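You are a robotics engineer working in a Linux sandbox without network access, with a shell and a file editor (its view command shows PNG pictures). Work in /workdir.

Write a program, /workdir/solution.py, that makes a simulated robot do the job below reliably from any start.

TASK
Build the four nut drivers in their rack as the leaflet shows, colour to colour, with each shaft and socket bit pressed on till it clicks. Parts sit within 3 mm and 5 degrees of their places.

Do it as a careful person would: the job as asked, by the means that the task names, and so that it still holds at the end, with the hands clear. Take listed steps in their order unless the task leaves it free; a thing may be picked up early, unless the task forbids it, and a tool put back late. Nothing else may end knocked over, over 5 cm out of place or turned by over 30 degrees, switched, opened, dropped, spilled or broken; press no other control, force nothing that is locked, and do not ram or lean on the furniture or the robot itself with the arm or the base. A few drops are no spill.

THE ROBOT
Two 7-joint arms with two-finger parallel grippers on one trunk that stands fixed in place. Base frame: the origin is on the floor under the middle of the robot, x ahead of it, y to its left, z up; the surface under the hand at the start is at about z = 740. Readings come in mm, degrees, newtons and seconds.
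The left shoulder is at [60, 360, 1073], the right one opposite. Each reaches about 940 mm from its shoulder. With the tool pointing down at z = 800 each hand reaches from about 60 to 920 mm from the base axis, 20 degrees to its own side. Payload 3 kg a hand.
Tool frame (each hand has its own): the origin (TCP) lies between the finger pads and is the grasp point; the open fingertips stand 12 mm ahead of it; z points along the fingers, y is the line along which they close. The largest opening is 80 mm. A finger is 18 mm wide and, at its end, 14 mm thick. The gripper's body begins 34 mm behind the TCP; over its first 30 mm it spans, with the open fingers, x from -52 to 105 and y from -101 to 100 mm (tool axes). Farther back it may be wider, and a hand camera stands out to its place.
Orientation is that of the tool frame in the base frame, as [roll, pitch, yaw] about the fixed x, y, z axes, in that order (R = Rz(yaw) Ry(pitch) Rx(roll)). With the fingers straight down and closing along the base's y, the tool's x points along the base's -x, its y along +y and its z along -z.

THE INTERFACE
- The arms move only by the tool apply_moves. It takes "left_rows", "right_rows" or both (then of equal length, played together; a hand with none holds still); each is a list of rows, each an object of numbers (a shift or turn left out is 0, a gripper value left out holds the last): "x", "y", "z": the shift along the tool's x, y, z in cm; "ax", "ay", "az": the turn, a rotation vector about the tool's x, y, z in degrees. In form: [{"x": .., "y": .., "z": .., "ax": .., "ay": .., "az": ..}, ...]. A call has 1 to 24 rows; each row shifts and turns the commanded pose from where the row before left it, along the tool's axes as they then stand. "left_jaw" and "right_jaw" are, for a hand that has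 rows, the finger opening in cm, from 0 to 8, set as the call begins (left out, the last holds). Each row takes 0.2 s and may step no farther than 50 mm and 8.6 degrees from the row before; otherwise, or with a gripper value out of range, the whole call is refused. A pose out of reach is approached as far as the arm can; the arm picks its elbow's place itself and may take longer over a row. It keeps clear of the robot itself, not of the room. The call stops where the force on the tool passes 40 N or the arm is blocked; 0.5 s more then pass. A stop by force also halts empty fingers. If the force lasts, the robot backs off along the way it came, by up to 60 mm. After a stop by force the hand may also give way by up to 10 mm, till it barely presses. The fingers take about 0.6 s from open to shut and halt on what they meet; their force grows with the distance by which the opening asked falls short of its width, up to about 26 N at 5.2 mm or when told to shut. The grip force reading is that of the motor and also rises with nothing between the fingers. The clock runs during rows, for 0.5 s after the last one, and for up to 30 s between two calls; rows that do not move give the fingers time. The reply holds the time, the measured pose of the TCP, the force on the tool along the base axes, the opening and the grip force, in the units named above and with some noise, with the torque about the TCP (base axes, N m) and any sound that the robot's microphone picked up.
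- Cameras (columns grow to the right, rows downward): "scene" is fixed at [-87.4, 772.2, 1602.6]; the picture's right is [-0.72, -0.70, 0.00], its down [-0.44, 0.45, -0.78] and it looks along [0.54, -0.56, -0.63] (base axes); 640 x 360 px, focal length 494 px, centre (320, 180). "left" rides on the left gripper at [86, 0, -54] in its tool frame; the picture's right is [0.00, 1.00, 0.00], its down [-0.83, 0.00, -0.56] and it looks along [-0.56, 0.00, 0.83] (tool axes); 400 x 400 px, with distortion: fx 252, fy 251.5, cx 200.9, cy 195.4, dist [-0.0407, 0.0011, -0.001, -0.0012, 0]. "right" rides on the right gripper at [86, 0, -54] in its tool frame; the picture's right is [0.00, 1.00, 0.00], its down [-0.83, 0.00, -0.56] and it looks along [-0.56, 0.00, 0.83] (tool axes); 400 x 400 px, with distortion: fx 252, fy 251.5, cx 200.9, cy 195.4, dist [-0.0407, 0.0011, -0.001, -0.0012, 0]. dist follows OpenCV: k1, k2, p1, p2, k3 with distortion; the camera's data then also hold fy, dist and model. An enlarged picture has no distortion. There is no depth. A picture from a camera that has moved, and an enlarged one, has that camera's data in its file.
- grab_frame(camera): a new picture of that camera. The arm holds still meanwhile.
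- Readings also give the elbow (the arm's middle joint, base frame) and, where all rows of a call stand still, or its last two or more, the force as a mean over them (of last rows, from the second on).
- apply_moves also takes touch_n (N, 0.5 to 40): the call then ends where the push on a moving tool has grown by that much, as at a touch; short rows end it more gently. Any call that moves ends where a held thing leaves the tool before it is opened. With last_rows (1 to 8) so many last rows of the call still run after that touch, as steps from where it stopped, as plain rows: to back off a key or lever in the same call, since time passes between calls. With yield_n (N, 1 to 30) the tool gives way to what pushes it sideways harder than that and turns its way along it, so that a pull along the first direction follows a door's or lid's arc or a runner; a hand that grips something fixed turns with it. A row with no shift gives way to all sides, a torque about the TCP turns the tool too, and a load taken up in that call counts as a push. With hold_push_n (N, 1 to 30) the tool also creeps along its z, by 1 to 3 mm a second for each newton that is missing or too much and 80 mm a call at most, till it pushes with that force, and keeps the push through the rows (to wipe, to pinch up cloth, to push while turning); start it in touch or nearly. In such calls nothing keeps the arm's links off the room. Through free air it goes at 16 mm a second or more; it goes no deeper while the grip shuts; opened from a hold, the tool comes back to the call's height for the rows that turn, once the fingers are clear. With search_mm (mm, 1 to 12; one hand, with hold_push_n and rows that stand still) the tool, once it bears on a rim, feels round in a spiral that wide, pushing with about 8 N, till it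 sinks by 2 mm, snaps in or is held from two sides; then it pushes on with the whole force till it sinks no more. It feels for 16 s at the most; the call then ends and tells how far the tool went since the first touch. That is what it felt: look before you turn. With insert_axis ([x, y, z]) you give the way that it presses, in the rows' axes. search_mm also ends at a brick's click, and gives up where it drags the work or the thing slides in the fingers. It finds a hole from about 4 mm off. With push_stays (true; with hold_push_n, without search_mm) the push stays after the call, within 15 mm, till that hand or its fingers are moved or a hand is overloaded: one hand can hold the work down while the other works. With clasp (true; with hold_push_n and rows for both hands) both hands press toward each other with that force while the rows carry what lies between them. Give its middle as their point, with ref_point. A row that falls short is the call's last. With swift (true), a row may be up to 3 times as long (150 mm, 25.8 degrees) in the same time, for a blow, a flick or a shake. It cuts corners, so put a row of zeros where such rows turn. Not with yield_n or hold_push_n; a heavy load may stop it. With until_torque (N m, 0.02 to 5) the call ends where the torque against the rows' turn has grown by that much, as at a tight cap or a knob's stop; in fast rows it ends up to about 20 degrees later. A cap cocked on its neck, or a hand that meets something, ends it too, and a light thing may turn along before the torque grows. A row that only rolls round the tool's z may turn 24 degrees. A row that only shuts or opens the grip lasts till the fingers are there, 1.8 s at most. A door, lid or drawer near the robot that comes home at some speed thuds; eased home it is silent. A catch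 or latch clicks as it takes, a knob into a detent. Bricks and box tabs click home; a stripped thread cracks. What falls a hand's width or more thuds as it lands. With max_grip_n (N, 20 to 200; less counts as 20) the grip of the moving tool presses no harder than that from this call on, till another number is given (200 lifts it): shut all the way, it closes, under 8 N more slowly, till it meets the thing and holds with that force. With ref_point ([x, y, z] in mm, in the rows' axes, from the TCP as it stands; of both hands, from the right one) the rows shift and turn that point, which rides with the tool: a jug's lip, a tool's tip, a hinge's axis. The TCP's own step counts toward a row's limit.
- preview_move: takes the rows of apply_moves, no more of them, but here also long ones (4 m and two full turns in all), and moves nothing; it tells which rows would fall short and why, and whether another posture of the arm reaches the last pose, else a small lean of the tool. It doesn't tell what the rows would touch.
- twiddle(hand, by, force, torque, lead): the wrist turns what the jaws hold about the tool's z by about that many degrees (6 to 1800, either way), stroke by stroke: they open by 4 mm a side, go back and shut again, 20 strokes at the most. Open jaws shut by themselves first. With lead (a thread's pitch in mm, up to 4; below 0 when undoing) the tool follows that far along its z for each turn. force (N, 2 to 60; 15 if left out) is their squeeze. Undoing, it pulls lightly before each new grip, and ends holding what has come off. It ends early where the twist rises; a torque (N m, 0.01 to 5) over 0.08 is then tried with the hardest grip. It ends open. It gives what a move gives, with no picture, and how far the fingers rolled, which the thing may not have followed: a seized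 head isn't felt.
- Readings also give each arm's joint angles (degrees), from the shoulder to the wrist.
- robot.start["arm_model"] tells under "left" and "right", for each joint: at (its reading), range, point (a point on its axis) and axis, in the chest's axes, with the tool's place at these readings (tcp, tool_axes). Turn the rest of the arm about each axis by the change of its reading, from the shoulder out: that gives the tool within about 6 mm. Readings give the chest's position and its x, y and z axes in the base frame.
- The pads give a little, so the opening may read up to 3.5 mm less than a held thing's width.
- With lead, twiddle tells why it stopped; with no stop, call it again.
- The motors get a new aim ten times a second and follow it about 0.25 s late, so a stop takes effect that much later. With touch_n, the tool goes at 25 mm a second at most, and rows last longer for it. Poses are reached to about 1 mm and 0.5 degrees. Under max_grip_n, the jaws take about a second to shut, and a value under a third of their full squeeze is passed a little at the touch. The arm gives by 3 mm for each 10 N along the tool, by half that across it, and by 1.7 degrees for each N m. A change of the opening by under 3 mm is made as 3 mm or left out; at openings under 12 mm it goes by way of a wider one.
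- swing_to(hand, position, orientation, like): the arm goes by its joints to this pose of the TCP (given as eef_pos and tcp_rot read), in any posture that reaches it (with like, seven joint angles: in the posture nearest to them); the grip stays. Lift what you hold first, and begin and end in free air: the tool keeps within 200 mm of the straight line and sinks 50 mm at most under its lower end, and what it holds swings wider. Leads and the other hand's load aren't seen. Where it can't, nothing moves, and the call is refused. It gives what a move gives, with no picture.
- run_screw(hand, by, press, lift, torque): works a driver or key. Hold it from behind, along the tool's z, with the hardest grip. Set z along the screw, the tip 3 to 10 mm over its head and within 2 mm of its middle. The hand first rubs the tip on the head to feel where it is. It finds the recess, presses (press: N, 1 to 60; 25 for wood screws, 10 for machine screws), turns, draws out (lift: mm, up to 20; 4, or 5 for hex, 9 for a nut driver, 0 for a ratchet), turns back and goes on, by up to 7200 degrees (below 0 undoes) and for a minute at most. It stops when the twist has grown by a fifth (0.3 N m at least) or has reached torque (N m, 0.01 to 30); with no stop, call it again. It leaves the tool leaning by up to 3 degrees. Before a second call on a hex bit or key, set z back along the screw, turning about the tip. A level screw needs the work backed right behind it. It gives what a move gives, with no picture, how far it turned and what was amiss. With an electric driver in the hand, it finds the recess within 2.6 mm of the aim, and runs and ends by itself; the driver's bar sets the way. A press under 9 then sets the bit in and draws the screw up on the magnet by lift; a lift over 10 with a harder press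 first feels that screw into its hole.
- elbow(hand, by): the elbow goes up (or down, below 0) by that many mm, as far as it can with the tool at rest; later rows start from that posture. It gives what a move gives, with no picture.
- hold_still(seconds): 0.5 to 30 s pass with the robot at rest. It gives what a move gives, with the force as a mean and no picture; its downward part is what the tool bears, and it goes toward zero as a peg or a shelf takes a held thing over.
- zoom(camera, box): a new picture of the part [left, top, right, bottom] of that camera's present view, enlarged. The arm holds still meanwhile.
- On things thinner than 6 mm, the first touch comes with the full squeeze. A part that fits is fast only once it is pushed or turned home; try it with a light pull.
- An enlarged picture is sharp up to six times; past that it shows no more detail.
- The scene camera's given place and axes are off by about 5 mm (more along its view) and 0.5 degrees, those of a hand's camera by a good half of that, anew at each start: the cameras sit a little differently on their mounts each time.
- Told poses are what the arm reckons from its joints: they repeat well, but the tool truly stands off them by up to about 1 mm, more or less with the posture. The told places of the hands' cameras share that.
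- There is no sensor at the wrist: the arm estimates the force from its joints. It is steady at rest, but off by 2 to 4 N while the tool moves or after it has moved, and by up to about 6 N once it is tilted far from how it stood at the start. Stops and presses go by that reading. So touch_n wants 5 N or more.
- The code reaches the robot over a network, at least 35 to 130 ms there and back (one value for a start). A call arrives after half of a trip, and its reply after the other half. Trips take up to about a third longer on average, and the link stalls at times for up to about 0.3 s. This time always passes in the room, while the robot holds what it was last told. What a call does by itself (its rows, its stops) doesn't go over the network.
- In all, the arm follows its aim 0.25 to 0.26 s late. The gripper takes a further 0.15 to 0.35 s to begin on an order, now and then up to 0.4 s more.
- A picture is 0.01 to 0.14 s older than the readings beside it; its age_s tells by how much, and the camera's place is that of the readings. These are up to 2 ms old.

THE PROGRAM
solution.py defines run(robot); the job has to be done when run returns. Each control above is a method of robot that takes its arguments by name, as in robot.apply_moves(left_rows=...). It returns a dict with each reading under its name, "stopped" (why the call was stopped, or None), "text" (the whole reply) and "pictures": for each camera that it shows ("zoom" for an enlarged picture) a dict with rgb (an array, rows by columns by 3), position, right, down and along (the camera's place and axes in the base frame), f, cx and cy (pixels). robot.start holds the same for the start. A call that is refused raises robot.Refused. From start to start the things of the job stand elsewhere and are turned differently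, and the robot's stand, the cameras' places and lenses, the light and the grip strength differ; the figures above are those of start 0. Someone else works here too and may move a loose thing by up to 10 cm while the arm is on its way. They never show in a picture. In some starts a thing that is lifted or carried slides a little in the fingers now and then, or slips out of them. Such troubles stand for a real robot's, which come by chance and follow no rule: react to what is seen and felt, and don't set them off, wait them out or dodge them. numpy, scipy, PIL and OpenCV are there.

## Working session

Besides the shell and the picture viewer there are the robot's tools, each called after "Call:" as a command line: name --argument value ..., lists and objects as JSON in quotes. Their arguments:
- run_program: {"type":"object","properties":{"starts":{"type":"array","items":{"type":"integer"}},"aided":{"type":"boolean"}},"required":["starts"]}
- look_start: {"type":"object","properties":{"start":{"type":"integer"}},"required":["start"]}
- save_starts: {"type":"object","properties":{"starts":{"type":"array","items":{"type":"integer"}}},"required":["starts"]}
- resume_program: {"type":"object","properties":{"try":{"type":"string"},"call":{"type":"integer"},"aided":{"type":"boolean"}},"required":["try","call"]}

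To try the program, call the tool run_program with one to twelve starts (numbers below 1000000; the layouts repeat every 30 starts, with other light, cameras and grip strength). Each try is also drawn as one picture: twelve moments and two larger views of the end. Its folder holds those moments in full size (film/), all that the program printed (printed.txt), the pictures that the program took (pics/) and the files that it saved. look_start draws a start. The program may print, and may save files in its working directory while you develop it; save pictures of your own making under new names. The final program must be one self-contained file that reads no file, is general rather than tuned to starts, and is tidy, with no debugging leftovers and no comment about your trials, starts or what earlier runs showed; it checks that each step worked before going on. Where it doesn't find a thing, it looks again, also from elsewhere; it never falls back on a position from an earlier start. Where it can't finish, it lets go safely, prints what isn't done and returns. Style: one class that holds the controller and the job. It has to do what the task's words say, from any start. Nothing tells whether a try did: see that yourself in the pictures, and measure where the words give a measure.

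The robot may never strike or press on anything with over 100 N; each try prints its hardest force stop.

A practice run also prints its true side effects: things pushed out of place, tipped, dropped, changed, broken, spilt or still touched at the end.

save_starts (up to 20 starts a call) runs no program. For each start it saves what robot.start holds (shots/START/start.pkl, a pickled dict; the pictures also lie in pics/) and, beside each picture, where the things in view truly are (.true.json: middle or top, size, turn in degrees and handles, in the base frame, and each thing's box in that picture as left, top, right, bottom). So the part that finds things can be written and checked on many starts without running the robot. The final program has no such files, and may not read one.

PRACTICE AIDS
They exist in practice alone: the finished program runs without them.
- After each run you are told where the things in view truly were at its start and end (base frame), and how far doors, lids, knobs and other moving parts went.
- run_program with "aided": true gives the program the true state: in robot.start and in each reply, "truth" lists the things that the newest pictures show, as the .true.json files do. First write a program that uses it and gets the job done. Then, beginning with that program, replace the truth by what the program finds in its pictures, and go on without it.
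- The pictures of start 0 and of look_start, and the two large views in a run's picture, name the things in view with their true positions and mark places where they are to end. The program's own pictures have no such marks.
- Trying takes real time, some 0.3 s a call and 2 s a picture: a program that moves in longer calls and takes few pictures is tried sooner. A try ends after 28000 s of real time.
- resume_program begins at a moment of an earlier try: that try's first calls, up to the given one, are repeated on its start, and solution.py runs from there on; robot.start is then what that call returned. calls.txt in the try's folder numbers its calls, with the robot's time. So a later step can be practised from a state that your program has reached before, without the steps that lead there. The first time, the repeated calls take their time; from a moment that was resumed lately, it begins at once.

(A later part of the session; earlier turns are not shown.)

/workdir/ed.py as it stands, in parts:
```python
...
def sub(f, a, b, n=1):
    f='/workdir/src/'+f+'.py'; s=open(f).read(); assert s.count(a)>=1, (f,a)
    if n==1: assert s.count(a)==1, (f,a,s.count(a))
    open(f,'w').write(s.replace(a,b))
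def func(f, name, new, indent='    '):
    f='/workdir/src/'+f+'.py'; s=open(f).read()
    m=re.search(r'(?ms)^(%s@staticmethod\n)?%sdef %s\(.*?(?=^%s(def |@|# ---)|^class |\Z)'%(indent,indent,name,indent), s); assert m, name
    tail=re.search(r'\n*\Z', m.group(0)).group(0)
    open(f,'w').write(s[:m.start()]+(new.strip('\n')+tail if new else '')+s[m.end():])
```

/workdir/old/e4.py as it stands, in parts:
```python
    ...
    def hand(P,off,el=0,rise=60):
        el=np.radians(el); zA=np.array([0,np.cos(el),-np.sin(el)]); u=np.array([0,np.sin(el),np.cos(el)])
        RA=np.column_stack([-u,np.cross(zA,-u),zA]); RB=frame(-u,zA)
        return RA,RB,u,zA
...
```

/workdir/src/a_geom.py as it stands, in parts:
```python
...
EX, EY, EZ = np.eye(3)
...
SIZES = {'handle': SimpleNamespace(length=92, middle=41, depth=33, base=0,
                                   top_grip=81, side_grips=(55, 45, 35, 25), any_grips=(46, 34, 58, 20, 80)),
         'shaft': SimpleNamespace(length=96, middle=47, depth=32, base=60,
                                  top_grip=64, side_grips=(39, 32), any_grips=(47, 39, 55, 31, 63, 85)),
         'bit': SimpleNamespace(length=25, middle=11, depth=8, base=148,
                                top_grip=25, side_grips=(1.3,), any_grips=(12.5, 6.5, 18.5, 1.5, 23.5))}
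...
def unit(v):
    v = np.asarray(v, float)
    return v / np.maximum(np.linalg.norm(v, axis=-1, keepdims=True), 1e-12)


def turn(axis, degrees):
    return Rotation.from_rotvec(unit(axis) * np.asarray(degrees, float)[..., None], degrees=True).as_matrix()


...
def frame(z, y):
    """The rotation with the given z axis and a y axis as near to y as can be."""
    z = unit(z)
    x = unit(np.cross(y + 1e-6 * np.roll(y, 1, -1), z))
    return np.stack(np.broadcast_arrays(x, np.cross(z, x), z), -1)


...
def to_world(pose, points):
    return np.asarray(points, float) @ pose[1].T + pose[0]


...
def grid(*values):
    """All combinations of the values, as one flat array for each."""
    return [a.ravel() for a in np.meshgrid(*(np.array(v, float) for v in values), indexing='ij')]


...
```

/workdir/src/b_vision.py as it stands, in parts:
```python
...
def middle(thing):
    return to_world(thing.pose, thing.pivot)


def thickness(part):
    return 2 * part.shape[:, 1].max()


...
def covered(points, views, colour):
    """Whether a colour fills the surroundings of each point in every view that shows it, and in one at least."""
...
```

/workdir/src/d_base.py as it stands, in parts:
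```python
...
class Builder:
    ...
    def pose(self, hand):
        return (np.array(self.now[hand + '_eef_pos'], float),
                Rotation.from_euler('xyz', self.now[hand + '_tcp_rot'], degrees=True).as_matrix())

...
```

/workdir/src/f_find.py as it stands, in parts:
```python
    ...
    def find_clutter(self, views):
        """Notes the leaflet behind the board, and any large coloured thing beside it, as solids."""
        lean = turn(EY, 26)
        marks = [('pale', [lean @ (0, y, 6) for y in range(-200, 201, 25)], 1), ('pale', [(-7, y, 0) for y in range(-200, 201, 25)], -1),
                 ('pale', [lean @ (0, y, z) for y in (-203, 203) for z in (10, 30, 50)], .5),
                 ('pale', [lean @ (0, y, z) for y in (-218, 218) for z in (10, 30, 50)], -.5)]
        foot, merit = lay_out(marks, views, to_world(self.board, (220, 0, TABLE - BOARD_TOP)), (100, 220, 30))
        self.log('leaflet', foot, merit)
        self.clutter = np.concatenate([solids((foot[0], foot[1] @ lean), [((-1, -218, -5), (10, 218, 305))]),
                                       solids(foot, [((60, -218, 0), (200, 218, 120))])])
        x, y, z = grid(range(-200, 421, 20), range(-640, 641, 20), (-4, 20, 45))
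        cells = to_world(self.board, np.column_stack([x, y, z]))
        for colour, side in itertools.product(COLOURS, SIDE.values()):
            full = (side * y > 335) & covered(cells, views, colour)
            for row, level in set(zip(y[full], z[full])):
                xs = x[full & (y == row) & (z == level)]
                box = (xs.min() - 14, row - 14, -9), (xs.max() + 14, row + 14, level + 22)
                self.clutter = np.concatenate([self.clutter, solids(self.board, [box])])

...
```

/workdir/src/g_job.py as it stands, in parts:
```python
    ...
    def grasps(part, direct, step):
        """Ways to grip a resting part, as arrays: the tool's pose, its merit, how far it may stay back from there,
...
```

```bash
cd /workdir; cat src/d_base.py src/e_room.py
```

```text
class Setback(Exception):
    """A step did not work out."""


class Builder:
    """Drives the two arms and does the job."""

    def __init__(self, robot):
        self.robot, self.now = robot, dict(robot.start)
        self.aim = {hand: self.pose(hand) for hand in SIDE}
        self.chain = {hand: arm_chain(robot.start, hand) for hand in SIDE}
        self.lens = {}
        for hand in SIDE:
            picture = robot.start['pictures'][hand]
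            camera = np.array(picture['position']), np.column_stack([picture[k] for k in ('right', 'down', 'along')])
            self.lens[hand] = SimpleNamespace(mount=compose(inverse(self.pose(hand)), camera), f=picture['f'],
                                              centre=np.array([picture['cx'], picture['cy']]), trim=ORIGIN)
        self.sounds = ''
        self.board = self.rack = None
        self.clutter = np.zeros((0, 5, 3))
        self.held = {hand: None for hand in SIDE}
        # A part's state is 'unseen', 'loose', 'held' or 'seated'.
        self.parts = {(kind, colour): model(kind, colour, state='unseen', clicked=False, searches=0)
                      for kind in KINDS for colour in COLOURS}

    # ------------------------------------------------------------ readings and plain moves

    def pose(self, hand):
        return (np.array(self.now[hand + '_eef_pos'], float),
                Rotation.from_euler('xyz', self.now[hand + '_tcp_rot'], degrees=True).as_matrix())

    def width(self, hand):
        return self.now[hand + '_width']

    def joints(self, hand):
        return np.radians([self.now[hand + '_joint angles']])

    def command(self, hand, control, /, **arguments):
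        """One call that moves a hand. Returns why it was stopped, or None; notices a part that has left the fingers."""
        reply = control(**arguments)
        self.now.update(reply)
        self.sounds += str(reply.get('heard') or '')
        for holder, hold in self.held.items():
            if hold and self.width(holder) < 5:
                self.held[holder], self.aim[hand] = None, self.pose(hand)
                if not self.held[OTHER[holder]]:
                    hold.part.pose, hold.part.state = posed(hold.part, self.pose(holder)[0] * (1, 1, 0) + TABLE * EZ, EX), 'unseen'
                raise Setback('it slipped out of the fingers')
        return reply['stopped']

    def play(self, hand, rows, **options):
        return self.command(hand, self.robot.apply_moves, **{hand + '_rows': rows}, **options)

    def swing(self, hand, goal, q):
        """Goes through rows of joint angles to a pose; by halves, if one swing would stray or tilt a part too far."""
        chain, n = self.chain[hand], len(q)
        (p, R), direct = forward(chain, q)[:2], forward(chain, np.linspace(q[0], q[-1], n))[0]
        wide = (np.linalg.norm(p - np.linspace(p[0], p[-1], n), axis=1).max() > 170
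                or min(p[0, 2], p[-1, 2]) - p[:, 2].min() > 35 or np.linalg.norm(p - direct, axis=1).max() > 14
                or self.held[hand] and angle(R[1:, :, 2], R[:-1, :, 2]).sum() > 55)
        if wide or not self.swing_once(hand, goal, q[-1]):
            if n < 3:
                raise Setback(f'the {hand} arm finds no way')
            self.swing(hand, (p[n // 2], R[n // 2]), q[:n // 2 + 1])
            self.swing(hand, goal, q[n // 2:])

    def swing_once(self, hand, goal, q):
        """One swing to a pose in a given posture; tells whether the robot took it on."""
        turned = Rotation.from_matrix(goal[1]).as_euler('xyz', degrees=True)
        try:
            stopped = self.command(hand, self.robot.swing_to, hand=hand, position=goal[0].tolist(),
                                   orientation=turned.tolist(), like=np.degrees(q).tolist())
        except self.robot.Refused:
            self.log('swing refused', np.degrees(q))
            return False
        self.aim[hand] = self.pose(hand)
        if stopped or apart(self.pose(hand), goal, 5, 3):
            raise Setback(f'the {hand} hand was stopped: {stopped or "it fell short"}')
        self.aim[hand] = goal
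        return True

    def drive(self, hand, *poses, step=45., pause=0, **options):
        """Moves straight through the poses, step mm a row at most. Returns why it was stopped, or None."""
        rows, path = [], [self.aim[hand]]
        for p, R in list(poses) + [(poses or path)[-1]] * pause:
            p0, R0 = path[-1]
            swing = rotvec(R0.T @ R)
            n = int(max(np.linalg.norm(p - p0) / step, np.linalg.norm(swing) / 8.5)) + 1
            for k in range(1, n + 1):
                shift = path[-1][1].T @ (p - p0) / n / 10
                rows.append(dict(zip(('x', 'y', 'z', 'ax', 'ay', 'az'), map(float, (*shift, *swing / n)))))
                path.append((p0 + (p - p0) * k / n, R0 @ turn(swing, np.linalg.norm(swing) * k / n)))
        pressing = 'hold_push_n' in options
        for first in range(0, len(rows), 24):
            stopped = self.play(hand, rows[first:first + 24], **options)
            (p, R), (at, Rat) = path[min(first + 24, len(rows))], self.pose(hand)
            short = not pressing and apart((p, R), (at, Rat), 10, 5)
            if stopped or short:
                break
        # The rows count from the commanded pose, which the readings follow only loosely, and the arm gives under a push.
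        if stopped:
            self.aim[hand] = at, Rat
        elif pressing or short or np.linalg.norm(at - p) > 3:
            push = -Rat[:, 2] @ self.now[hand + '_contact_force']
            self.aim[hand] = backed((at, Rat), -GIVE * push * (push > 5))
        else:
            gain, twist = .3 + .4 * min(1, np.linalg.norm(p - path[0][0]) / 200), rotvec(R.T @ Rat)
            self.aim[hand] = p + gain * (at - p), R @ turn(twist, .25 * np.linalg.norm(twist))
        return stopped or ('the arm fell short' if short else None)

    def move(self, hand, *poses, **options):
        """A drive that has to arrive."""
        stopped = self.drive(hand, *poses, **options)
        if stopped:
            raise Setback(f'the {hand} hand was stopped: {stopped}')

    def settle(self, hand, pose, within=.5):
        """Goes to a nearby pose, again and again till the hand reads close to it."""
        for _ in range(5):
            self.move(hand, pose, step=12)
            if np.linalg.norm((self.pose(hand)[0] - pose[0])[:2]) < within:
                return

    def draw_back(self, hand, by):
        self.move(hand, backed(self.aim[hand], min(by, 12)), step=6)
        if by > 12:
            self.move(hand, backed(self.aim[hand], by - 12), step=20)

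    def jaws(self, hand, opening):
        if abs(self.width(hand) - opening) > 1.5:
            self.play(hand, [{'x': 0.}], **{hand + '_jaw': float(np.clip(opening, 0, 80)) / 10})

    # ------------------------------------------------------------ cameras

    def view(self, hand, picture):
        rgb, centre = picture['rgb'], np.array([picture['cx'], picture['cy']], float)
        if picture.get('dist') is not None:
            lens, plain = (np.array([[picture['f'], 0, centre[0]], [0, fy, centre[1]], [0, 0, 1]])
                           for fy in (picture.get('fy', picture['f']), picture['f']))
            rgb = cv2.undistort(rgb, lens, np.array(picture['dist'], float), None, plain)
        grown = np.array([-1, 1])[:, None]
        screens = [solids(self.pose(hand), gripper_boxes(self.width(hand))[:6] + .3 * grown),
                   solids(self.pose(OTHER[hand]), gripper_boxes(self.width(OTHER[hand])) + 1.5 * grown)]
        if self.rack:
            screens += [solids(self.rack, [((-22, -128, 0), (22, 128, RACK_TOP - 2))]), solids(self.board, [STAND])]
        told = np.array(picture['position']), np.column_stack([picture[k] for k in ('right', 'down', 'along')])
        eye, R = compose(compose(self.pose(hand), self.lens[hand].trim), compose(inverse(self.pose(hand)), told))
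        return SimpleNamespace(rgb=rgb.astype(np.float32), f=picture['f'], centre=centre, eye=eye, axes=R.T, channels={},
                               doubt=.4, screens=np.concatenate(screens))

    def glance(self, hand):
        return self.view(hand, self.robot.grab_frame(camera=hand)['pictures'][hand])

    def close_up(self, hand, points, rim):
        """An enlarged picture that holds the points with rim mm around them."""
        lens, points = self.lens[hand], np.atleast_2d(points)
        eye, R = compose(self.pose(hand), lens.mount)
        camera = SimpleNamespace(eye=eye, axes=R.T, f=lens.f, centre=lens.centre)
        pixels = project(camera, points)
        low, high = pixels.min(0), pixels.max(0)
        size = int(np.clip((high - low).max() + 2 * rim * scale(camera, points.mean(0)), 64, 400))
        left, top = np.clip((low + high - size) / 2, 0, 400 - size).astype(int).tolist()
        return self.view(hand, self.robot.zoom(camera=hand, box=[left, top, left + size, top + size])['pictures']['zoom'])

    def calibrate(self, hand):
        """Finds how a camera sits off its told place, by the hand's own black pads and two rack holes seen from both sides."""
        lines = np.array([[(6.4, 9.7, 11.7), (8.7, 9, -5.3), EY], [(8.7, 7.8, -5.4), (-8.5, 7.8, -5.3), EY],
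                          [(6.4, 9.6, 11.6), (6.4, 0, 11.6), EZ], [(-8.5, 7.8, -5.2), (-8.5, 0, -5.2), -EZ]])
        lines[:, :2, 1] += self.width(hand) / 2
        sightings, sides = [], [1, -1]
        for yaw in (0, 180):
            self.travel(hand, (to_world(self.rack, (0, 64 * SIDE[hand], 270)), turn(EZ, yaw) @ DOWN))
            pose, doubt = self.pose(hand), (np.eye(3), (4, 4, 4), (.01, .01, .01))
            for side in sides.copy():
                pad = model('lines', 'dark', pose, doubt, lines=lines * (1, side, 1), pivot=lines[0, 1] * (1, side, 1))
                if self.sight(pad, self.close_up(hand, to_world(pose, pad.lines[:, 0]), 7), 7, pose, sightings):
                    sides.remove(side)
            holes = [model('rack', 'dark', self.rack, doubt, holes=[y], pivot=np.array([0, y, RACK_TOP]))
                     for y in HOLE_Y.values() if y * SIDE[hand] > 0]
            view = self.close_up(hand, [middle(hole) for hole in holes], 30)
            for hole in holes:
                self.sight(hole, view, 12, pose, sightings)

        def misses(x):
            R, rack = turn(x[3:6], np.linalg.norm(x[3:6])), (self.rack[0] + (*x[6:8], 0), turn(EZ, x[8]) @ self.rack[1])
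            spots = [thing.pivot if thing.kind == 'lines' else to_local(at, to_world(rack, thing.pivot)) for thing, at, _ in sightings]
            return np.concatenate([np.cross(R @ sight, spot - eye - x[:3]) / (.1 if thing.kind == 'lines' else .3)
                                   for (thing, _, sight), spot in zip(sightings, spots)] + [x / (3, 3, 3, .4, .4, .4, 20, 20, 5)])

        eye = self.lens[hand].mount[0]
        result = least_squares(misses, np.zeros(9), loss='soft_l1', f_scale=3)
        x = result.x
        self.log('calibrate', hand, x, len(sightings), result.fun)
        R = turn(x[3:6], np.linalg.norm(x[3:6]))
        self.lens[hand].trim = eye + x[:3] - R @ eye, R

    @staticmethod
    def sight(thing, view, reach, pose, sightings):
        """Notes the direction, in the frame of the tool at a pose, in which a thing shows; tells whether it does."""
        slide(thing, view, reach)
        fit([thing], [view])
        if quality(thing) > .5:
            sightings.append((thing, pose, unit(middle(thing) - view.eye) @ pose[1]))
        return quality(thing) > .5

    # ------------------------------------------------------------ the room, and ways through it

    def ground(self):
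        table = solids(ORIGIN, [((0, -1500, TABLE - 100), (2000, 1500, TABLE))])
        return np.concatenate([table, solids(self.board, [BOARD])]) if self.board else table

    def seat(self, part):
        """Where the base of a part belongs."""
        return to_world(self.rack, (0, HOLE_Y[part.colour], HOLE_FLOOR + SIZES[part.kind].base))

    def things(self, without=(), finished=False):
        """All that stands on the table, as solids; if finished, as it will stand once the handles and shafts are in."""
        found = [self.clutter]
        if self.rack:
            pegs = [((-83, y - 3, 0), (-77, y + 3, 6)) for y in PEG_Y]
            ribs = [((x, y - 15, 0), (x + 11, y + 15, 9)) for y in CRADLE_Y.values() for x in (-7, 58)]
            found += [solids(self.board, [STAND] + pegs + ribs), solids(self.rack, RACK)]
        for part in self.parts.values():
            if finished:
                found.append(solids((self.seat(part), self.rack[1]), bounds(part.shape)))
            if part.state != 'held' and part.pose is not None and (part.kind == 'bit' or not finished) and all(part is not other for other in without):
                found.append(solids((part.pose[0], frame(part.pose[1][:, 2], self.board[1][:, 1] / 10 + EZ)), bounds(part.shape)))
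        return np.concatenate(found)

    def hand_solids(self, hand, poses, width=None):
        """A hand and what it holds, at one pose or a stack of them."""
        sets = [solids(poses, gripper_boxes(self.width(hand) if width is None else width))]
        if self.held[hand]:
            sets.append(solids(compose(poses, self.held[hand].grip), bounds(self.held[hand].part.shape)))
        return np.concatenate(sets, -3)

    def arm_solids(self, hand):
        return np.concatenate([self.hand_solids(hand, self.pose(hand)), forearms(self.chain[hand], self.joints(hand))[0]])

    def room(self, hand):
        """Everything that a hand has to stay clear of."""
        return np.concatenate([self.ground(), self.things(), self.arm_solids(OTHER[hand])])

    def ease(self, hand, poses, merit, room, most=60):
        """The merits of poses, less what their postures lack; only the most promising are tried, the rest get -inf."""
        tried, result = ranked(merit, most), np.full(len(merit), -np.inf)
        if len(tried):
            q, margin = postures(self.chain[hand], some(poses, tried))
            fine = (margin > 4) & (clearance(forearms(self.chain[hand], q), room, 10) > 3)
            result[tried[fine]] = (merit[tried] - np.maximum(0, 25 - margin) / 4)[fine]
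        return result

    def gaps(self, hand, q, room):
        """How far a hand, what it holds and its forearm stay from the room in each posture."""
        chain = self.chain[hand]
        p, R = forward(chain, q)[:2]
        return np.minimum(clearance(self.hand_solids(hand, (p, R)), room), clearance(forearms(chain, q), room) + 8)

    def exits(self, hand, pose, q, room):
        """The clear straight ways out of a pose, each as (cost, pose at its end, posture there)."""
        ways = [-length * pose[1][:, 2] for length in (0, 30, 70, 120, 190)] + [length * EZ for length in (35, 70, 120, 190)]
        ways += [np.array([-110, 0, 120]), 120 * (EZ - pose[1][:, 2])]
        ways = np.unique(np.round(ways), axis=0)
        p = pose[0] + (ways[:, None] * np.linspace(0, 1, 12)[:, None]).reshape(-1, 3)
        q, margin = solve(self.chain[hand], (p, np.tile(pose[1], (len(p), 1, 1))), np.tile(q, (len(p), 1)), 8)
        gaps = np.where(margin > 0, self.gaps(hand, q, room), -99).reshape(-1, 12)
        # A part is best carried low, and well back from the table's edge.
        costs = np.linalg.norm(ways, axis=1) + (np.maximum(0, -2 * ways[:, 0]) + ways[:, 2]) * bool(self.held[hand])
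        return [(cost, shifted(pose, way), end) for cost, way, gap, end in zip(costs, ways, gaps, q[11::12])
                if not way.any() or gap[1:].min() > min(gap[0], 5) - 1]

    def route(self, hand, goal):
        """The cheapest clear way to a pose: straight out, a swing of the joints, straight in.

        Returns the swing's ends and postures, or None. A held part goes along a straight line where it can."""
        chain, room, best = self.chain[hand], self.room(hand), (-np.inf,)
        pairs = itertools.product(self.exits(hand, self.aim[hand], self.joints(hand), room),
                                  self.exits(hand, goal, postures(chain, some(goal, None))[0], room))
        for (_, a, qa), (_, b, qb) in sorted(pairs, key=lambda pair: pair[0][0] + pair[1][0]):
            q = np.linspace(qa, qb, int(np.degrees(abs(qb - qa)).sum() / 5) + 2)
            if self.held[hand]:
                straight, margin = solve(chain, (np.linspace(a[0], b[0], len(q)), forward(chain, q)[1]), q, 8)
                q = straight if margin.min() > 0 else q
            best = max(best, (self.gaps(hand, q, room).min(), a, b, q), key=lambda way: way[0])
            if best[0] > 25:
                break
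        return best[1:] if best[0] > 8 else None

    def travel(self, hand, *goals):
        """Goes to the first of the poses that has a clear way, and returns it."""
        for goal in goals:
            if not apart(self.pose(hand), goal):
                return goal
            way = self.route(hand, goal)
            if way:
                if apart(self.aim[hand], way[0]):
                    self.move(hand, way[0])
                self.swing(hand, *way[1:])
                if apart(way[1], goal):
                    self.move(hand, goal)
                return goal
        raise Setback(f'the {hand} hand has no clear way')

    def park(self, hand):
        self.travel(hand, PARK[hand])

    def parked(self, hand):
        """A parked arm, as solids."""
        q = postures(self.chain[hand], some(PARK[hand], None))[0]
        return np.concatenate([solids(PARK[hand], gripper_boxes(80)), forearms(self.chain[hand], q)[0]])

    def vantage(self, hand, target, elevations, distances, liking, pitches=(0,), room=None):
        """The best tool poses for looking at a target; liking rates the lines of sight.

        The first elevation, distance and pitch of the tool are liked best."""
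        room, mount = self.room(hand) if room is None else room, self.lens[hand].mount
        heading, elevation, distance, pitch = grid(range(0, 360, 15), elevations, distances, pitches)
        sight, R = (turn(EZ, heading) @ turn(EY, elevation))[..., 0], turn(EZ, heading) @ turn(EY, -pitch) @ DOWN
        eye = target - sight * distance[:, None]
        poses = eye - R @ mount[0], R
        gaps = clearance(self.hand_solids(hand, poses, 80), room)
        in_sight = clearance(rods(eye, target - 25 * sight, 1), np.concatenate([self.things(), self.arm_solids(OTHER[hand])]), 12)
        merit = (liking(sight) + gaps / 10 + np.clip(in_sight, -4, 12) / 1.5 - abs(distance - distances[0]) / 25
                 - abs(elevation - elevations[0]) / 8 - abs(pitch - pitches[0]) / 8)
        return best_of(poses, self.ease(hand, poses, np.where(gaps > 18, merit, -np.inf), room, 150))

    def look_at(self, target, distance, liking=lambda sight: 6 * sight[:, 0], hand=None, elevations=(62, 54, 70)):
        """Takes a free hand's camera to where it sees the target from above, and returns that hand."""
        nearer = 'left' if target[1] > 0 else 'right'
        for hand in [hand] if hand else [h for h in (nearer, OTHER[nearer]) if not self.held[h]]:
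            if abs(self.pose(OTHER[hand])[0][1] - target[1]) < 330:
                self.park(OTHER[hand])
            poses = self.vantage(hand, target, elevations, distance + np.array([0, 50, 110]), liking)
            if poses:
                self.travel(hand, *poses)
                self.jaws(hand, 80)
                return hand
        raise Setback('there is no place to look from')
```

```bash
cd /workdir; cat dev.py x6.py x5.py vt.py drop.py mock.py sm.py
```

```text
# ======== development harness
import warnings; warnings.simplefilter('ignore')
import pickle, json, time, sys, copy, traceback
np.set_printoptions(precision=2, suppress=True, linewidth=220)
class Tap:
    def __init__(s, robot):
        s.r = robot; s.Refused = robot.Refused; s.start = dict(robot.start); s.n = 0; s.truth = {}
        s.take(robot.start)
    def take(s, r):
        for t in r.get('truth') or (): s.truth[t['name']] = t
    def __getattr__(s, k):
        f = getattr(s.r, k)
        def g(**kw):
            s.n += 1; r = f(**kw); s.take(r)
            return r
        return g
def fmt(x):
    if isinstance(x, SimpleNamespace) and hasattr(x, 'kind'):
        return '<%s %s %s %s ax %s m %s>' % (x.colour, x.kind, getattr(x, 'state', ''), None if x.pose is None else middle(x), None if x.pose is None else x.pose[1][:, 2], [None if m is None else round(m, 2) for m in x.match])
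    if isinstance(x, tuple) and len(x) == 2 and getattr(x[1], 'shape', 0) == (3, 3):
        return '(%s %s)' % (x[0], Rotation.from_matrix(x[1]).as_euler('xyz', degrees=True).round(1))
    if isinstance(x, (list, tuple)): return '[' + ' '.join(fmt(v) for v in x) + ']'
    if isinstance(x, (float, np.floating)): return '%.2f' % x
    return str(x)
LOG = open('log.txt', 'w') if __name__ != 'vt' and 'vt.py' not in sys.argv[0] else sys.stdout
class Dev(Builder):
    def __init__(s, robot):
        super().__init__(Tap(robot)); s.nv = 0
    def view(s, hand, picture):
        v = super().view(hand, picture); v.n = s.nv; v.hand = hand; s.nv += 1
        d = dict(vars(v)); d['rgb'] = cv2.imencode('.png', v.rgb.astype(np.uint8))[1]; d['channels'] = {}
        d['world'] = s.state(); d['truth'] = s.robot.truth
        pickle.dump(d, open('v%03d.pkl' % v.n, 'wb'))
        return v
    def state(s):
        return {k: getattr(s, k) for k in ('board', 'rack', 'clutter', 'held', 'parts', 'lens', 'aim', 'chain')} | {'now': {k: v for k, v in s.now.items() if k != 'pictures'}}
    def log(s, tag, *a):
        tr = ''
        for x in a[:1]:
            if isinstance(x, SimpleNamespace) and hasattr(x, 'kind'):
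                t = s.robot.truth.get('%s %s %s' % (x.colour, 'socket' if x.kind == 'bit' else 'driver', x.kind))
                if t and x.pose is not None: tr = ' TRUE %s tilt %s err %s' % (t['centre'], t['tilt'], ends(x).mean(0) - t['centre'])
        print('#%d v%d t%.0f %s:' % (s.robot.n, s.nv - 1, s.now['t'], tag), *[fmt(x) for x in a], tr, file=LOG, flush=True)
    def say(s, h, tag=''):
        n = s.now; s.log(tag, h, n[h + '_eef_pos'], n[h + '_tcp_rot'], 'F', n[h + '_contact_force'], 'w', n[h + '_width'], 'J', np.round(n[h + '_joint angles']).astype(int), s.sounds, (n['stopped'] or '')[:70])
    def swing(s, hand, pose, qs):
        q0, t, q, n0 = s.joints(hand)[0], s.now['t'], qs[-1], s.robot.n
        try: super().swing(hand, pose, qs)
        finally:
            d = np.degrees(s.joints(hand) - q)[0]; late = s.now['t'] - t - np.degrees(abs(q - q0)).max() / 40
            if s.robot.n == n0 + 1 and (abs(d).max() > 10 or s.now['stopped']): s.say(hand, '  swing (IK diff %s late %.1f)' % (d.round(), late))
    def route(s, hand, goal):
        way = super().route(hand, goal)
        if not way: s.log('no way', hand, goal); pickle.dump((s.state(), hand, goal), open('noway%d.pkl' % s.robot.n, 'wb'))
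        return way


class Dropper(Dev):
    """Dev harness: drops parts at random moments of a carry."""
    def __init__(s, robot):
        super().__init__(robot)
        s.rng = np.random.default_rng(int(abs(robot.start['left_eef_pos'][0] * 1000 + robot.start['right_eef_pos'][1] * 77)) + SEED); s.inside = False; s.drops = 0
    def drop(s, hand):
        s.drops += 1
        s.log('DROP', s.held[hand].part, hand, s.pose(hand))
        s.robot.apply_moves(**{hand + '_rows': [{'x': 0.}], hand + '_jaw': (s.width(hand) + 5) / 10})
        s.play(hand, [{'x': 0.}], **{hand + '_jaw': 0.})
    def swing(s, hand, goal, q):
        if s.inside: return super().swing(hand, goal, q)
        s.inside = True
        try:
            if s.held[hand] and s.drops < 7 and s.rng.random() < .2:
                k = s.rng.integers(0, len(q))
                p, R = forward(s.chain[hand], q)[:2]
                if k: super().swing(hand, (p[k], R[k]), q[:k + 1])
                s.drop(hand)
                q = q[k:] if k < len(q) - 1 else q[[-1, -1]]
            super().swing(hand, goal, q)
        finally: s.inside = False
SEED = 1
def run(robot):
    d = Dropper(robot)
    try: d.work()
    except Exception: traceback.print_exc(file=LOG); traceback.print_exc()
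    print('drops', d.drops, 't', d.now['t'], 'cpu', time.process_time())
def run(robot):
    d = Dev(robot)
    try: d.work()
    except Exception: traceback.print_exc(file=LOG); traceback.print_exc()
    print(' '.join('%s%s:%s' % (c[0], k[0], p.state) for (k, c), p in d.parts.items() if p.state != 'seated'), 't', d.now['t'], 'cpu', time.process_time())
import json,time,pickle,glob
for _f in sorted(glob.glob('/workdir/src/*.py')): pass
exec(''.join(open(_f).read() for _f in sorted(glob.glob('/workdir/src/*.py')))+open('/workdir/dev.py').read())
np.set_printoptions(precision=2,suppress=True,linewidth=170)
def draw(view,things,S=2):
    I=cv2.resize(np.ascontiguousarray(view.rgb[...,::-1]).astype(np.uint8),None,fx=S,fy=S,interpolation=cv2.INTER_CUBIC)
    e=view.eye; view.eye=getattr(view,'fitted_eye',e)
    for t in things:
        _,_,px,ac,_,_=outline(t,view,things)
        for p in px: cv2.circle(I,tuple(int(round(v)) for v in ((p+.5)*S-.5)*4),4,(255,255,255) if t.colour!='dark' else (0,255,0),-1,cv2.LINE_AA,2)
    view.eye=e
    return I
def wire(I,view,S,col=(255,0,255),k=1):
    sg=np.column_stack(grid(*[(-1,1)]*3))
    for s in S:
        c=s[0]+sg*s[1]@s[2:]
        if ((c-view.eye)@view.axes[2]).min()<10: continue
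        p=(project(view,c)*k).round().astype(int)
        for i in range(8):
            for b in (1,2,4):
                if not i&b: cv2.line(I,tuple(map(int,p[i])),tuple(map(int,p[i|b])),col,1,cv2.LINE_AA)
    return I
def tile(ims,cols,out='/tmp/m.png'):
    while len(ims)%cols: ims.append(np.zeros_like(ims[0]))
    cv2.imwrite(out,np.vstack([np.hstack(ims[i:i+cols]) for i in range(0,len(ims),cols)]))
def rundir(run):
    r,_,st=str(run).partition('.'); return glob.glob('/workdir/runs/%03d_start%s'%(int(r),st or '*'))[0]
def V(run,n):
    d=pickle.load(open(rundir(run)+'/v%03d.pkl'%n,'rb')); d['rgb']=cv2.imdecode(d['rgb'],1).astype(np.float32); return SimpleNamespace(**d)
def bgr(v): return np.ascontiguousarray(v.rgb[...,::-1]).astype(np.uint8)
def offline(state):
    b=Builder.__new__(Builder); b.__dict__.update(state); b.log=lambda tag,*a: print(tag,*[fmt(x) for x in a]); b.sounds=''; return b
def label(I,t):
    cv2.putText(I,str(t),(4,16),0,.55,(0,0,0),3); cv2.putText(I,str(t),(4,16),0,.55,(255,255,255),1); return I
if __name__=='__main__':
    import sys
    run=sys.argv[1]; cols=int(sys.argv[2]); ns=[]
    for a in sys.argv[3:]:
        if '.' in a: run=a
        else: ns+=[(run,n) for n in range(int(a.split('-')[0]),int(a.split('-')[-1])+1)]
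    tile([label(bgr(V(r,n)),'%s %d %s'%(r,n,V(r,n).hand)) for r,n in ns],cols)
import sys; sys.path.insert(0,'/workdir')
from mock import *
def trial(n,kind,where,rng):
    m=Mock(n); lvl=KINDS.index(kind); ci=rng.integers(4); c=COLOURS[ci]
    for (k,cc),p in m.parts.items():
        if KINDS.index(k)<lvl or k==kind and COLOURS.index(cc)<ci: m.mark_seated(p)
    p=m.parts[kind,c]; r=thickness(p)/2; L=SIZES[kind].length; p.pose=None
    for _ in range(300):
        a=turn(EZ,rng.uniform(0,360))@EX; x,y=rng.uniform(-130,130),rng.uniform(-320,320)
        if where!='any':
            a=turn(EZ,rng.normal(0,8)+rng.choice([90,-90]))@EX; e=r+abs(a[0])*L/2+.5
            if where=='stand back': x,y=-66+e,rng.uniform(40,230)
            if where=='stand front': x,y=-94-e,rng.uniform(40,230)
            if where=='foot': x,y=3-e,rng.uniform(-140,140)
            if where=='wall': x,y=23-e,rng.uniform(-128,128)
            if where=='back wall': x,y=67+e,rng.uniform(-128,128)
            if where=='board front': x,y=-120-e,rng.uniform(-300,300)
            if where=='board back': x,y=120+e,rng.uniform(-300,300)
        at=to_world(m.board,(x,y,12)); at[2]=m.floor(at)+r
        pose=posed(p,at+a*(SIZES[kind].middle-L/2),a)
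        if clearance(solids((pose[0],frame(a,EZ)),bounds(p.shape))[None],np.concatenate([m.things(),m.ground()]))[0]>-.3: break
    else: return None
    p.pose=pose
    return 1 if (m.plan(p,True) or m.plan(p,False)) else 100*bool(m.plan_shove(p))
if __name__=='__main__':
    rng=np.random.default_rng(0)
    for kind in sys.argv[1:]:
        for where in ('any','stand back','stand front','foot','wall','back wall','board front','board back'):
            t=time.time(); R=[trial(int(rng.integers(30)),kind,where,rng) for _ in range(30 if where=='any' else 10)]; R=[r for r in R if r is not None]
            print(kind,where,'%d/%d'%(sum(R)%100,len(R)),"shove",sum(R)//100,'%.0fs'%(time.time()-t),flush=True)
from vt import *
import truth as TR
W=V(21,29).world
class Mock(Builder):
    def __init__(s,n,verbose=False,rng=None):
        s.__dict__.update(copy.deepcopy({k:W[k] for k in ('lens','chain')})); s.verbose=verbose; s.events=[]; s.n=n
        T=TR.truth(n); s.sounds=''; s.held={h:None for h in SIDE}; s.t=0; s.q={}; s.w={h:80 for h in SIDE}; s.aim={}; s.low=99
        r=np.array(T['driver rack']['centre'],float); s.rack=(np.array([r[0],r[1],749.]),np.eye(3)); s.board=shifted(s.rack,-45*EX)
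        L=T.get('nut driver leaflet',{'yaw':-90,'centre':r+(268,0,0)}); Rl=turn(EZ,L['yaw']+90); foot=(np.array([L['centre'][0],L['centre'][1],740.])-Rl@[98,0,0]*1,Rl)
        s.clutter=np.concatenate([solids((foot[0],foot[1]@turn(EY,26)),[((-1,-218,-5),(10,218,305))]),solids(foot,[((60,-218,0),(200,218,120))])])
        s.parts={(k,c):model(k,c,state='loose',searches=0) for k in KINDS for c in COLOURS}
        for c in COLOURS:
            h=s.parts['handle',c]; h.pose=posed(h,to_world(s.board,(25,CRADLE_Y[c],13)),EX)
            s.parts['shaft',c].pose=(to_world(s.board,(-80,STAND_Y[c],3)),np.eye(3))
            b=s.parts['bit',c]; t=T[c+' socket bit']; a=turn(EZ,t['yaw'])@turn(EY,t['tilt'])@EZ
            if rng is not None and t['tilt']==90: a=turn(EZ,rng.uniform(0,360))@a
            p=np.array(t['centre'],float)
            if t['tilt']==90: p[2]=(749 if p[2]>752 else 740)+BIT_RADIUS[c]
            b.pose=posed(b,p-1.5*a,a)
        for h in SIDE:
            s.aim[h]=PARK[h]; s.q[h]=postures(s.chain[h],some(s.aim[h],None))[0]
    def pose(s,h): return s.aim[h]
    def joints(s,h): return s.q[h]
    def width(s,h): return s.w[h]
    def log(s,tag,*a):
        if s.verbose: print('t%.0f'%s.t,tag,*[fmt(x) for x in a])
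        if tag=='SETBACK': s.events.append('%s:%s:%s'%(s.cur,a[0],a[1]))
        if tag=='put down': s.events.append('relay %s %.0f'%(s.cur,s.pm))
        if tag=='plan' and a[2] and a[3]<-9: s.events.append('hard %s %.0f'%(a[0].colour[0]+a[0].kind[0],a[3]))
        if tag=='plan': s.pm=a[3]; s.cur=a[0].colour[0]+a[0].kind[0]
        if tag=='observer' and not np.isfinite(a[1]): s.events.append('no observer '+s.cur)
    cur=''
    def say(s,*a): pass
    def survey(s): pass
    def search(s,part,views=()): raise Setback('unseen')
    def jaws(s,h,o):
        if o: s.w[h]=o; s.t+=1.1
    def grip(s,h,part,height,width):
        s.w[h]=width-.5; s.t+=1.2; super().grip(h,part,height,width)
    def swing(s,h,pose,q):
        q=q[-1]
        s.t+=np.degrees(abs(q-s.q[h])).max()/40+.6; s.aim[h]=pose; s.q[h]=q[None]
    def drive(s,h,*poses,step=45.,pause=0,**o):
        for p in poses:
            s.t+=.2*(int(np.linalg.norm(p[0]-s.aim[h][0])/step)+1)
            q,m=solve(s.chain[h],some(p,None),s.q[h],8)
            if m[0]<0: return 'short'
            s.aim[h]=p; s.q[h]=q
        s.t+=.6
    def confirm(s,part,h): pass
    def look_at_offer(s,g): pass
    def check_grip(s,g): pass
    def compare(s,part,hands): return s.seat(part)
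    def press(s,h,over): s.move(h,over(0),step=2); return True
    def sits(s,part,hands): return True
    def find_rack(s): pass
    def glance(s,h): pass
    robot=SimpleNamespace(Refused=KeyError)
if __name__=='__main__':
    for n in map(int,sys.argv[1:]) if len(sys.argv)>1 else range(28):
        m=Mock(n,len(sys.argv)==2); t=time.time(); m.work()
        print(n,'t %.0f cpu %.0f'%(m.t,time.time()-t),[c[0]+k[0] for (k,c),p in m.parts.items() if p.state!='seated'],list(dict.fromkeys(m.events)),flush=True)
def why(n):
    class M(Mock):
        def route(s,hand,goal):
            way=super().route(hand,goal)
            if way: return way
            else:
                room=s.room(hand); chain=s.chain[hand]; qg,m=postures(chain,some(goal,None))
                print(n,s.cur,hand,traceback.extract_stack()[-3].name,traceback.extract_stack()[-4].name,'from',fmt(s.aim[hand]),np.degrees(s.q[hand]).round(),'to',fmt(goal),np.degrees(qg).round(),m,'other',s.aim[OTHER[hand]][0])
                A=s.exits(hand,s.aim[hand],s.joints(hand),room); B=s.exits(hand,goal,qg,room)
                print(' exits',[int(a[0]) for a in A],[int(a[0]) for a in B],'gaps',s.gaps(hand,s.q[hand],room),s.gaps(hand,qg,room))
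                r=[]
                for (_,a,qa),(_,b,qb) in itertools.product(A,B):
                    q=np.linspace(qa,qb,40); p=forward(chain,q)[0]; along=unit(b[0]-a[0]); aside=p-a[0]-np.outer(np.clip((p-a[0])@along,0,np.linalg.norm(b[0]-a[0])),along)
                    r.append((int(s.gaps(hand,q,room).min()),int(np.linalg.norm(aside,axis=1).max()),int(p[:,2].min()-min(a[0][2],b[0][2]))))
                print(' ',sorted(r)[::-1][:8]); raise KeyboardInterrupt
    try: M(n).work()
    except KeyboardInterrupt: pass
import sys,re,glob
def short(l):
    l=re.sub(r'(\d)\.(\d)\d',r'\1.\2',l); l=re.sub(r'\s+',' ',l); l=l.replace('[ ','[').replace(' ]',']')
    l=re.sub(r' J \[.*?\]','',l); l=re.sub(r'stopped in row (\d+).*',r'STOP\1',l); return l.strip()
def lines(r):
    a,_,b=r.partition('.'); return open(glob.glob('/workdir/runs/%03d_start%s/log.txt'%(int(a),b))[0]).read().split('\n')
if __name__=='__main__':
    if '.' in sys.argv[1]:
        lo,hi=int(sys.argv[2]),int(sys.argv[3]); pat=sys.argv[4] if len(sys.argv)>4 else ''
        for l in lines(sys.argv[1]):
            m=re.match(r'#(\d+)',l)
            if (not m or lo<=int(m.group(1))<=hi) and re.search(pat,l) and l: print(short(l)[:250])
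    else:
        for d in sorted(glob.glob('/workdir/runs/%03d_start*'%int(sys.argv[1]))):
            print('==',d.split('/')[-1],open(d+'/printed.txt').read().strip()[-200:]); cur=''; last=None; out=[]
            for l in open(d+'/log.txt'):
                m=re.search(r'plan: <(\w+) (\w+)',l)
                if m: cur=m.group(1)[0]+m.group(2)[0]
                if re.search('DROP|shove:|SETBACK|no way|refused|Traceback|Error|touched|put down',l):
                    k=re.sub(r'^#\d+ v\d+ t\d+ ','',short(l)).replace('SETBACK: ','')
                    k=re.sub(r'(touched|put down|no way|DROP|shove):.*',r'\1',k)[:70]
                    if (cur,k)==last: out[-1]+='+'
                    else: out.append('%s %s %s'%(l.split()[0],cur,k))
                    last=cur,k
            print('; '.join(out))
```

```bash
cd /workdir; cp -r src old/src_028b; cat > /tmp/e.py <<'EOF'
from ed import *
sub('f_find', """            full = (side * y > 335) & covered(cells, views, colour)
""", """            full = (side * y > 335) & covered(cells, views, colour).reshape(-1, 3).cumprod(1, dtype=bool).ravel()
""")
func('g_job','grasps','''def grasps(part, direct, pitches):
        """Ways to grip a resting part, as arrays: the tool's pose, its merit, how far it may stay back from there,
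        the height gripped, the width there, and the width that the fingers have to straddle.

        A direct grip leads on to the part's place: it is at the top, or leaves the top free for the other hand."""
        size, axis, thick = SIZES[part.kind], part.pose[1][:, 2], thickness(part)
        if abs(axis[2]) > .7:
            heading, pitch, aside, short = grid(range(0, 360, 15), *([[0]] * 3 if direct else [pitches, (0, -5, 5), (0, 6)]))
            R = frame(-np.sign(axis[2]) * axis, EY) @ turn(EZ, heading) @ turn(EY, pitch)
            height = size.top_grip if axis[2] > 0 else size.length - size.top_grip - 3
            if part.kind == 'bit':
                height = height - np.sign(axis[2]) * short
            merit, slack, width, span = -abs(pitch) / 8, 0, thick, thick
        else:
            down, heights = unit(axis * axis[2] - EZ), size.side_grips if direct else size.any_grips
            skews = [skew for skew in range(0, 360, 15) if abs(skew % 180 - 90) > 50 or part.kind == 'bit' and abs(skew % 180 - 90) < 20]
            roll, pitch, skew, height = grid(range(-20, 21, 10), (0, -10, -20) if direct else pitches, [0] if direct else skews, heights)
            R = frame(down, np.cross(axis, down)) @ turn(EX, roll) @ turn(EZ, skew) @ turn(EY, pitch)
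            cosine, sine = abs(turn(EZ, skew)[:, 0, :2].T)
            merit = -(abs(roll) + abs(pitch)) / 8 - 12 * sine * cosine - sine - 8 * abs(height - heights[0]) / size.length
            slack, short = 8.9 + 5 * np.minimum(1, abs(np.tan(np.radians(pitch)))) * (not direct), 0
            # A bit may also be gripped from end to end, and then a little beside its axis. Aslant, it is gripped at its middle.
            endwise = sine > .9
            if part.kind == 'bit':
                merit[abs(height - heights[0]) * np.minimum(sine, cosine) > 2] = -np.inf
            aside = (height - heights[0]) / 2 * endwise
            height, width = np.where(endwise, heights[0], height), np.where(endwise, size.length, thick)
            span = np.where(endwise, size.length * sine + thick * cosine, (thick + 18 * sine) / (cosine + 1e-6))
        merit, slack, height, width, span = np.broadcast_arrays(merit - abs(aside) / 3, slack, height, width, span)
        return (to_world(part.pose, np.outer(height, EZ)) + aside[:, None] * R[..., 0], R), merit, slack, height, width, span
''')
EOF
sed -n 1,40p ed.py; python sm.py 28.77 0 2000 'plan:.*bit|SETBACK|grip:|touched' | grep -A2 -B0 'plan' | head -60
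```

```text
import re
def sub(f, a, b, n=1):
    f='/workdir/src/'+f+'.py'; s=open(f).read(); assert s.count(a)>=1, (f,a)
    if n==1: assert s.count(a)==1, (f,a,s.count(a))
    open(f,'w').write(s.replace(a,b))
def func(f, name, new, indent='    '):
    f='/workdir/src/'+f+'.py'; s=open(f).read()
    m=re.search(r'(?ms)^(%s@staticmethod\n)?%sdef %s\(.*?(?=^%s(def |@|# ---)|^class |\Z)'%(indent,indent,name,indent), s); assert m, name
    tail=re.search(r'\n*\Z', m.group(0)).group(0)
    open(f,'w').write(s[:m.start()]+(new.strip('\n')+tail if new else '')+s[m.end():])
#45 v23 t64 plan: <blue bit loose [728.0 -9.4 756.1] ax [0.8 0.0 -0.4] m []> right False -10.9 ([729.7 -9.3 762.4] [180. -2.3 -176.2]) 30.2 12.5 [11.4 0. 1.9] TRUE [731.0, -10.0, 754.0] tilt 117 err [-1.5 0.6 1.4]
#49 v24 t77 SETBACK: move_aside it is not where it was
#57 v27 t93 plan: <blue bit loose [760.3 -21.7 749.1] ax [0.6 -0.7 -0.] m [np.float64(0.0)]> right False -37.8 ([753.7 -13.8 757.0] [-175. 3.3 -170.3]) 42.7 1.5 [0.7 1.3 7.8] TRUE [761.0, -24.0, 749.0] tilt 90 err [0.2 1.0 0.1]
#63 v28 t107 touched: right [754.6 -13.1 768.0] [-175.3 3.2 -169.9] F [-0.4 -1.9 2.4] w 43.0 STOP9
#65 v28 t110 touched: right [753.9 -13.0 768.0] [-175.3 3.5 -169.4] F [0.2 -1.2 2.5] w 43.0 STOP6
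--
#445 v96 t689 plan: <green bit loose [570.4 -157.4 756.6] ax [0.9 0.1 -0.] m []> right True -4.4 ([560.8 -158.6 762.6] [180. -0. -173.]) 27.3 1.3 [1.3 0. 6.] TRUE [572.0, -158.0, 757.0] tilt 90 err [-0.0 0.7 -0.3]
#455 v97 t706 grip: right [561.8 -158.5 761.9] [-179.8 0.1 -172.4] F [-0.2 -2.9 1.0] w 14.9 snap
#461 v97 t716 SETBACK: build it slipped out of the fingers
#468 v100 t724 plan: <green bit loose [543.1 -160.3 756.6] ax [-0.9 -0.2 0.] m [np.float64(0.9)]> right False -6.0 ([541.7 -160.7 762.6] [180. -0. -163.1]) 27.3 12.5 [-12.5 -0. 6.] TRUE [542.0, -161.0, 757.0] tilt 90 err [-0.2 0.2 -0.3]
#475 v101 t737 grip: right [543.7 -159.5 762.1] [-180.0 0.0 -163.2] F [0.2 -1.7 2.7] w 14.7 snap
#487 v103 t754 plan: <green bit loose [561.2 -233.3 756.6] ax [1. -0.0 0.] m [np.float64(0.9)]> right True 0.0 ([551.5 -233.2 762.6] [180. 0.3 179.6]) 27.3 1.3 [1.3 -0. 6.] TRUE [565.0, -236.0, 757.0] tilt 90 err [-2.2 2.6 -0.3]
#491 v104 t762 plan: <green bit loose [564.7 -235.5 756.6] ax [1. 0. -0.] m [np.float64(0.9)]> right True 0.0 ([555. -235.6 762.6] [180. -0. -179.7]) 27.3 1.3 [1.3 0. 6.] TRUE [565.0, -236.0, 757.0] tilt 90 err [1.2 0.4 -0.3]
#496 v105 t768 grip: right [554.7 -235.7 762.4] [-179.9 -0.2 179.9] F [0.2 -2.4 1.3] w 14.7 snap
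#504 v105 t780 SETBACK: build it slipped out of the fingers
#511 v108 t790 plan: <green bit loose [534.2 -172.7 756.6] ax [0.1 0.9 -0.] m [np.float64(0.9)]> right False -6.9 ([534.4 -171.3 762.6] [-180. -0. 174.1]) 37.0 12.5 [0. -12.5 6.] TRUE [535.0, -172.0, 757.0] tilt 90 err [-0.5 0.7 -0.3]
#519 v109 t803 grip: right [535.0 -171.8 762.6] [179.8 0.3 174.6] F [-1.5 -1.9 1.7] w 24.6 snap
#530 v111 t816 plan: <green bit loose [496.3 -338.2 756.5] ax [1. -0.0 0.] m [np.float64(0.9)]> right True 0.1 ([486.6 -338.2 762.5] [180. 0. 179.6]) 27.3 1.3 [1.3 -0. 6.] TRUE [500.0, -338.0, 757.0] tilt 90 err [-2.1 -0.3 -0.4]
#536 v112 t824 grip: right [489.5 -338.0 763.1] [-180.0 -0.5 179.1] F [0.7 -2.7 0.5] w 14.9 snap
#550 v114 t846 grip: left [568.3 -181.9 934.0] [-179.0 -0.3 179.8] F [1.1 0.1 1.5] w 14.6 snap
--
#572 v118 t874 plan: <red bit loose [499.0 -237.1 755.1] ax [0.8 -0.5 -0.] m []> right True -0.1 ([490.6 -232.3 762.6] [180. -0. 149.9]) 24.2 1.3 [1.3 0. 7.5] TRUE [501.0, -238.0, 755.0] tilt 90 err [-0.6 0.0 0.1]
#582 v119 t890 grip: right [491.2 -233.0 762.8] [-179.8 -0.4 149.4] F [-0.1 -1.3 1.6] w 11.5 snap
#596 v121 t912 grip: left [570.1 -179.6 930.7] [-179.9 0.1 179.8] F [1.2 -0.3 1.2] w 11.7 snap
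```

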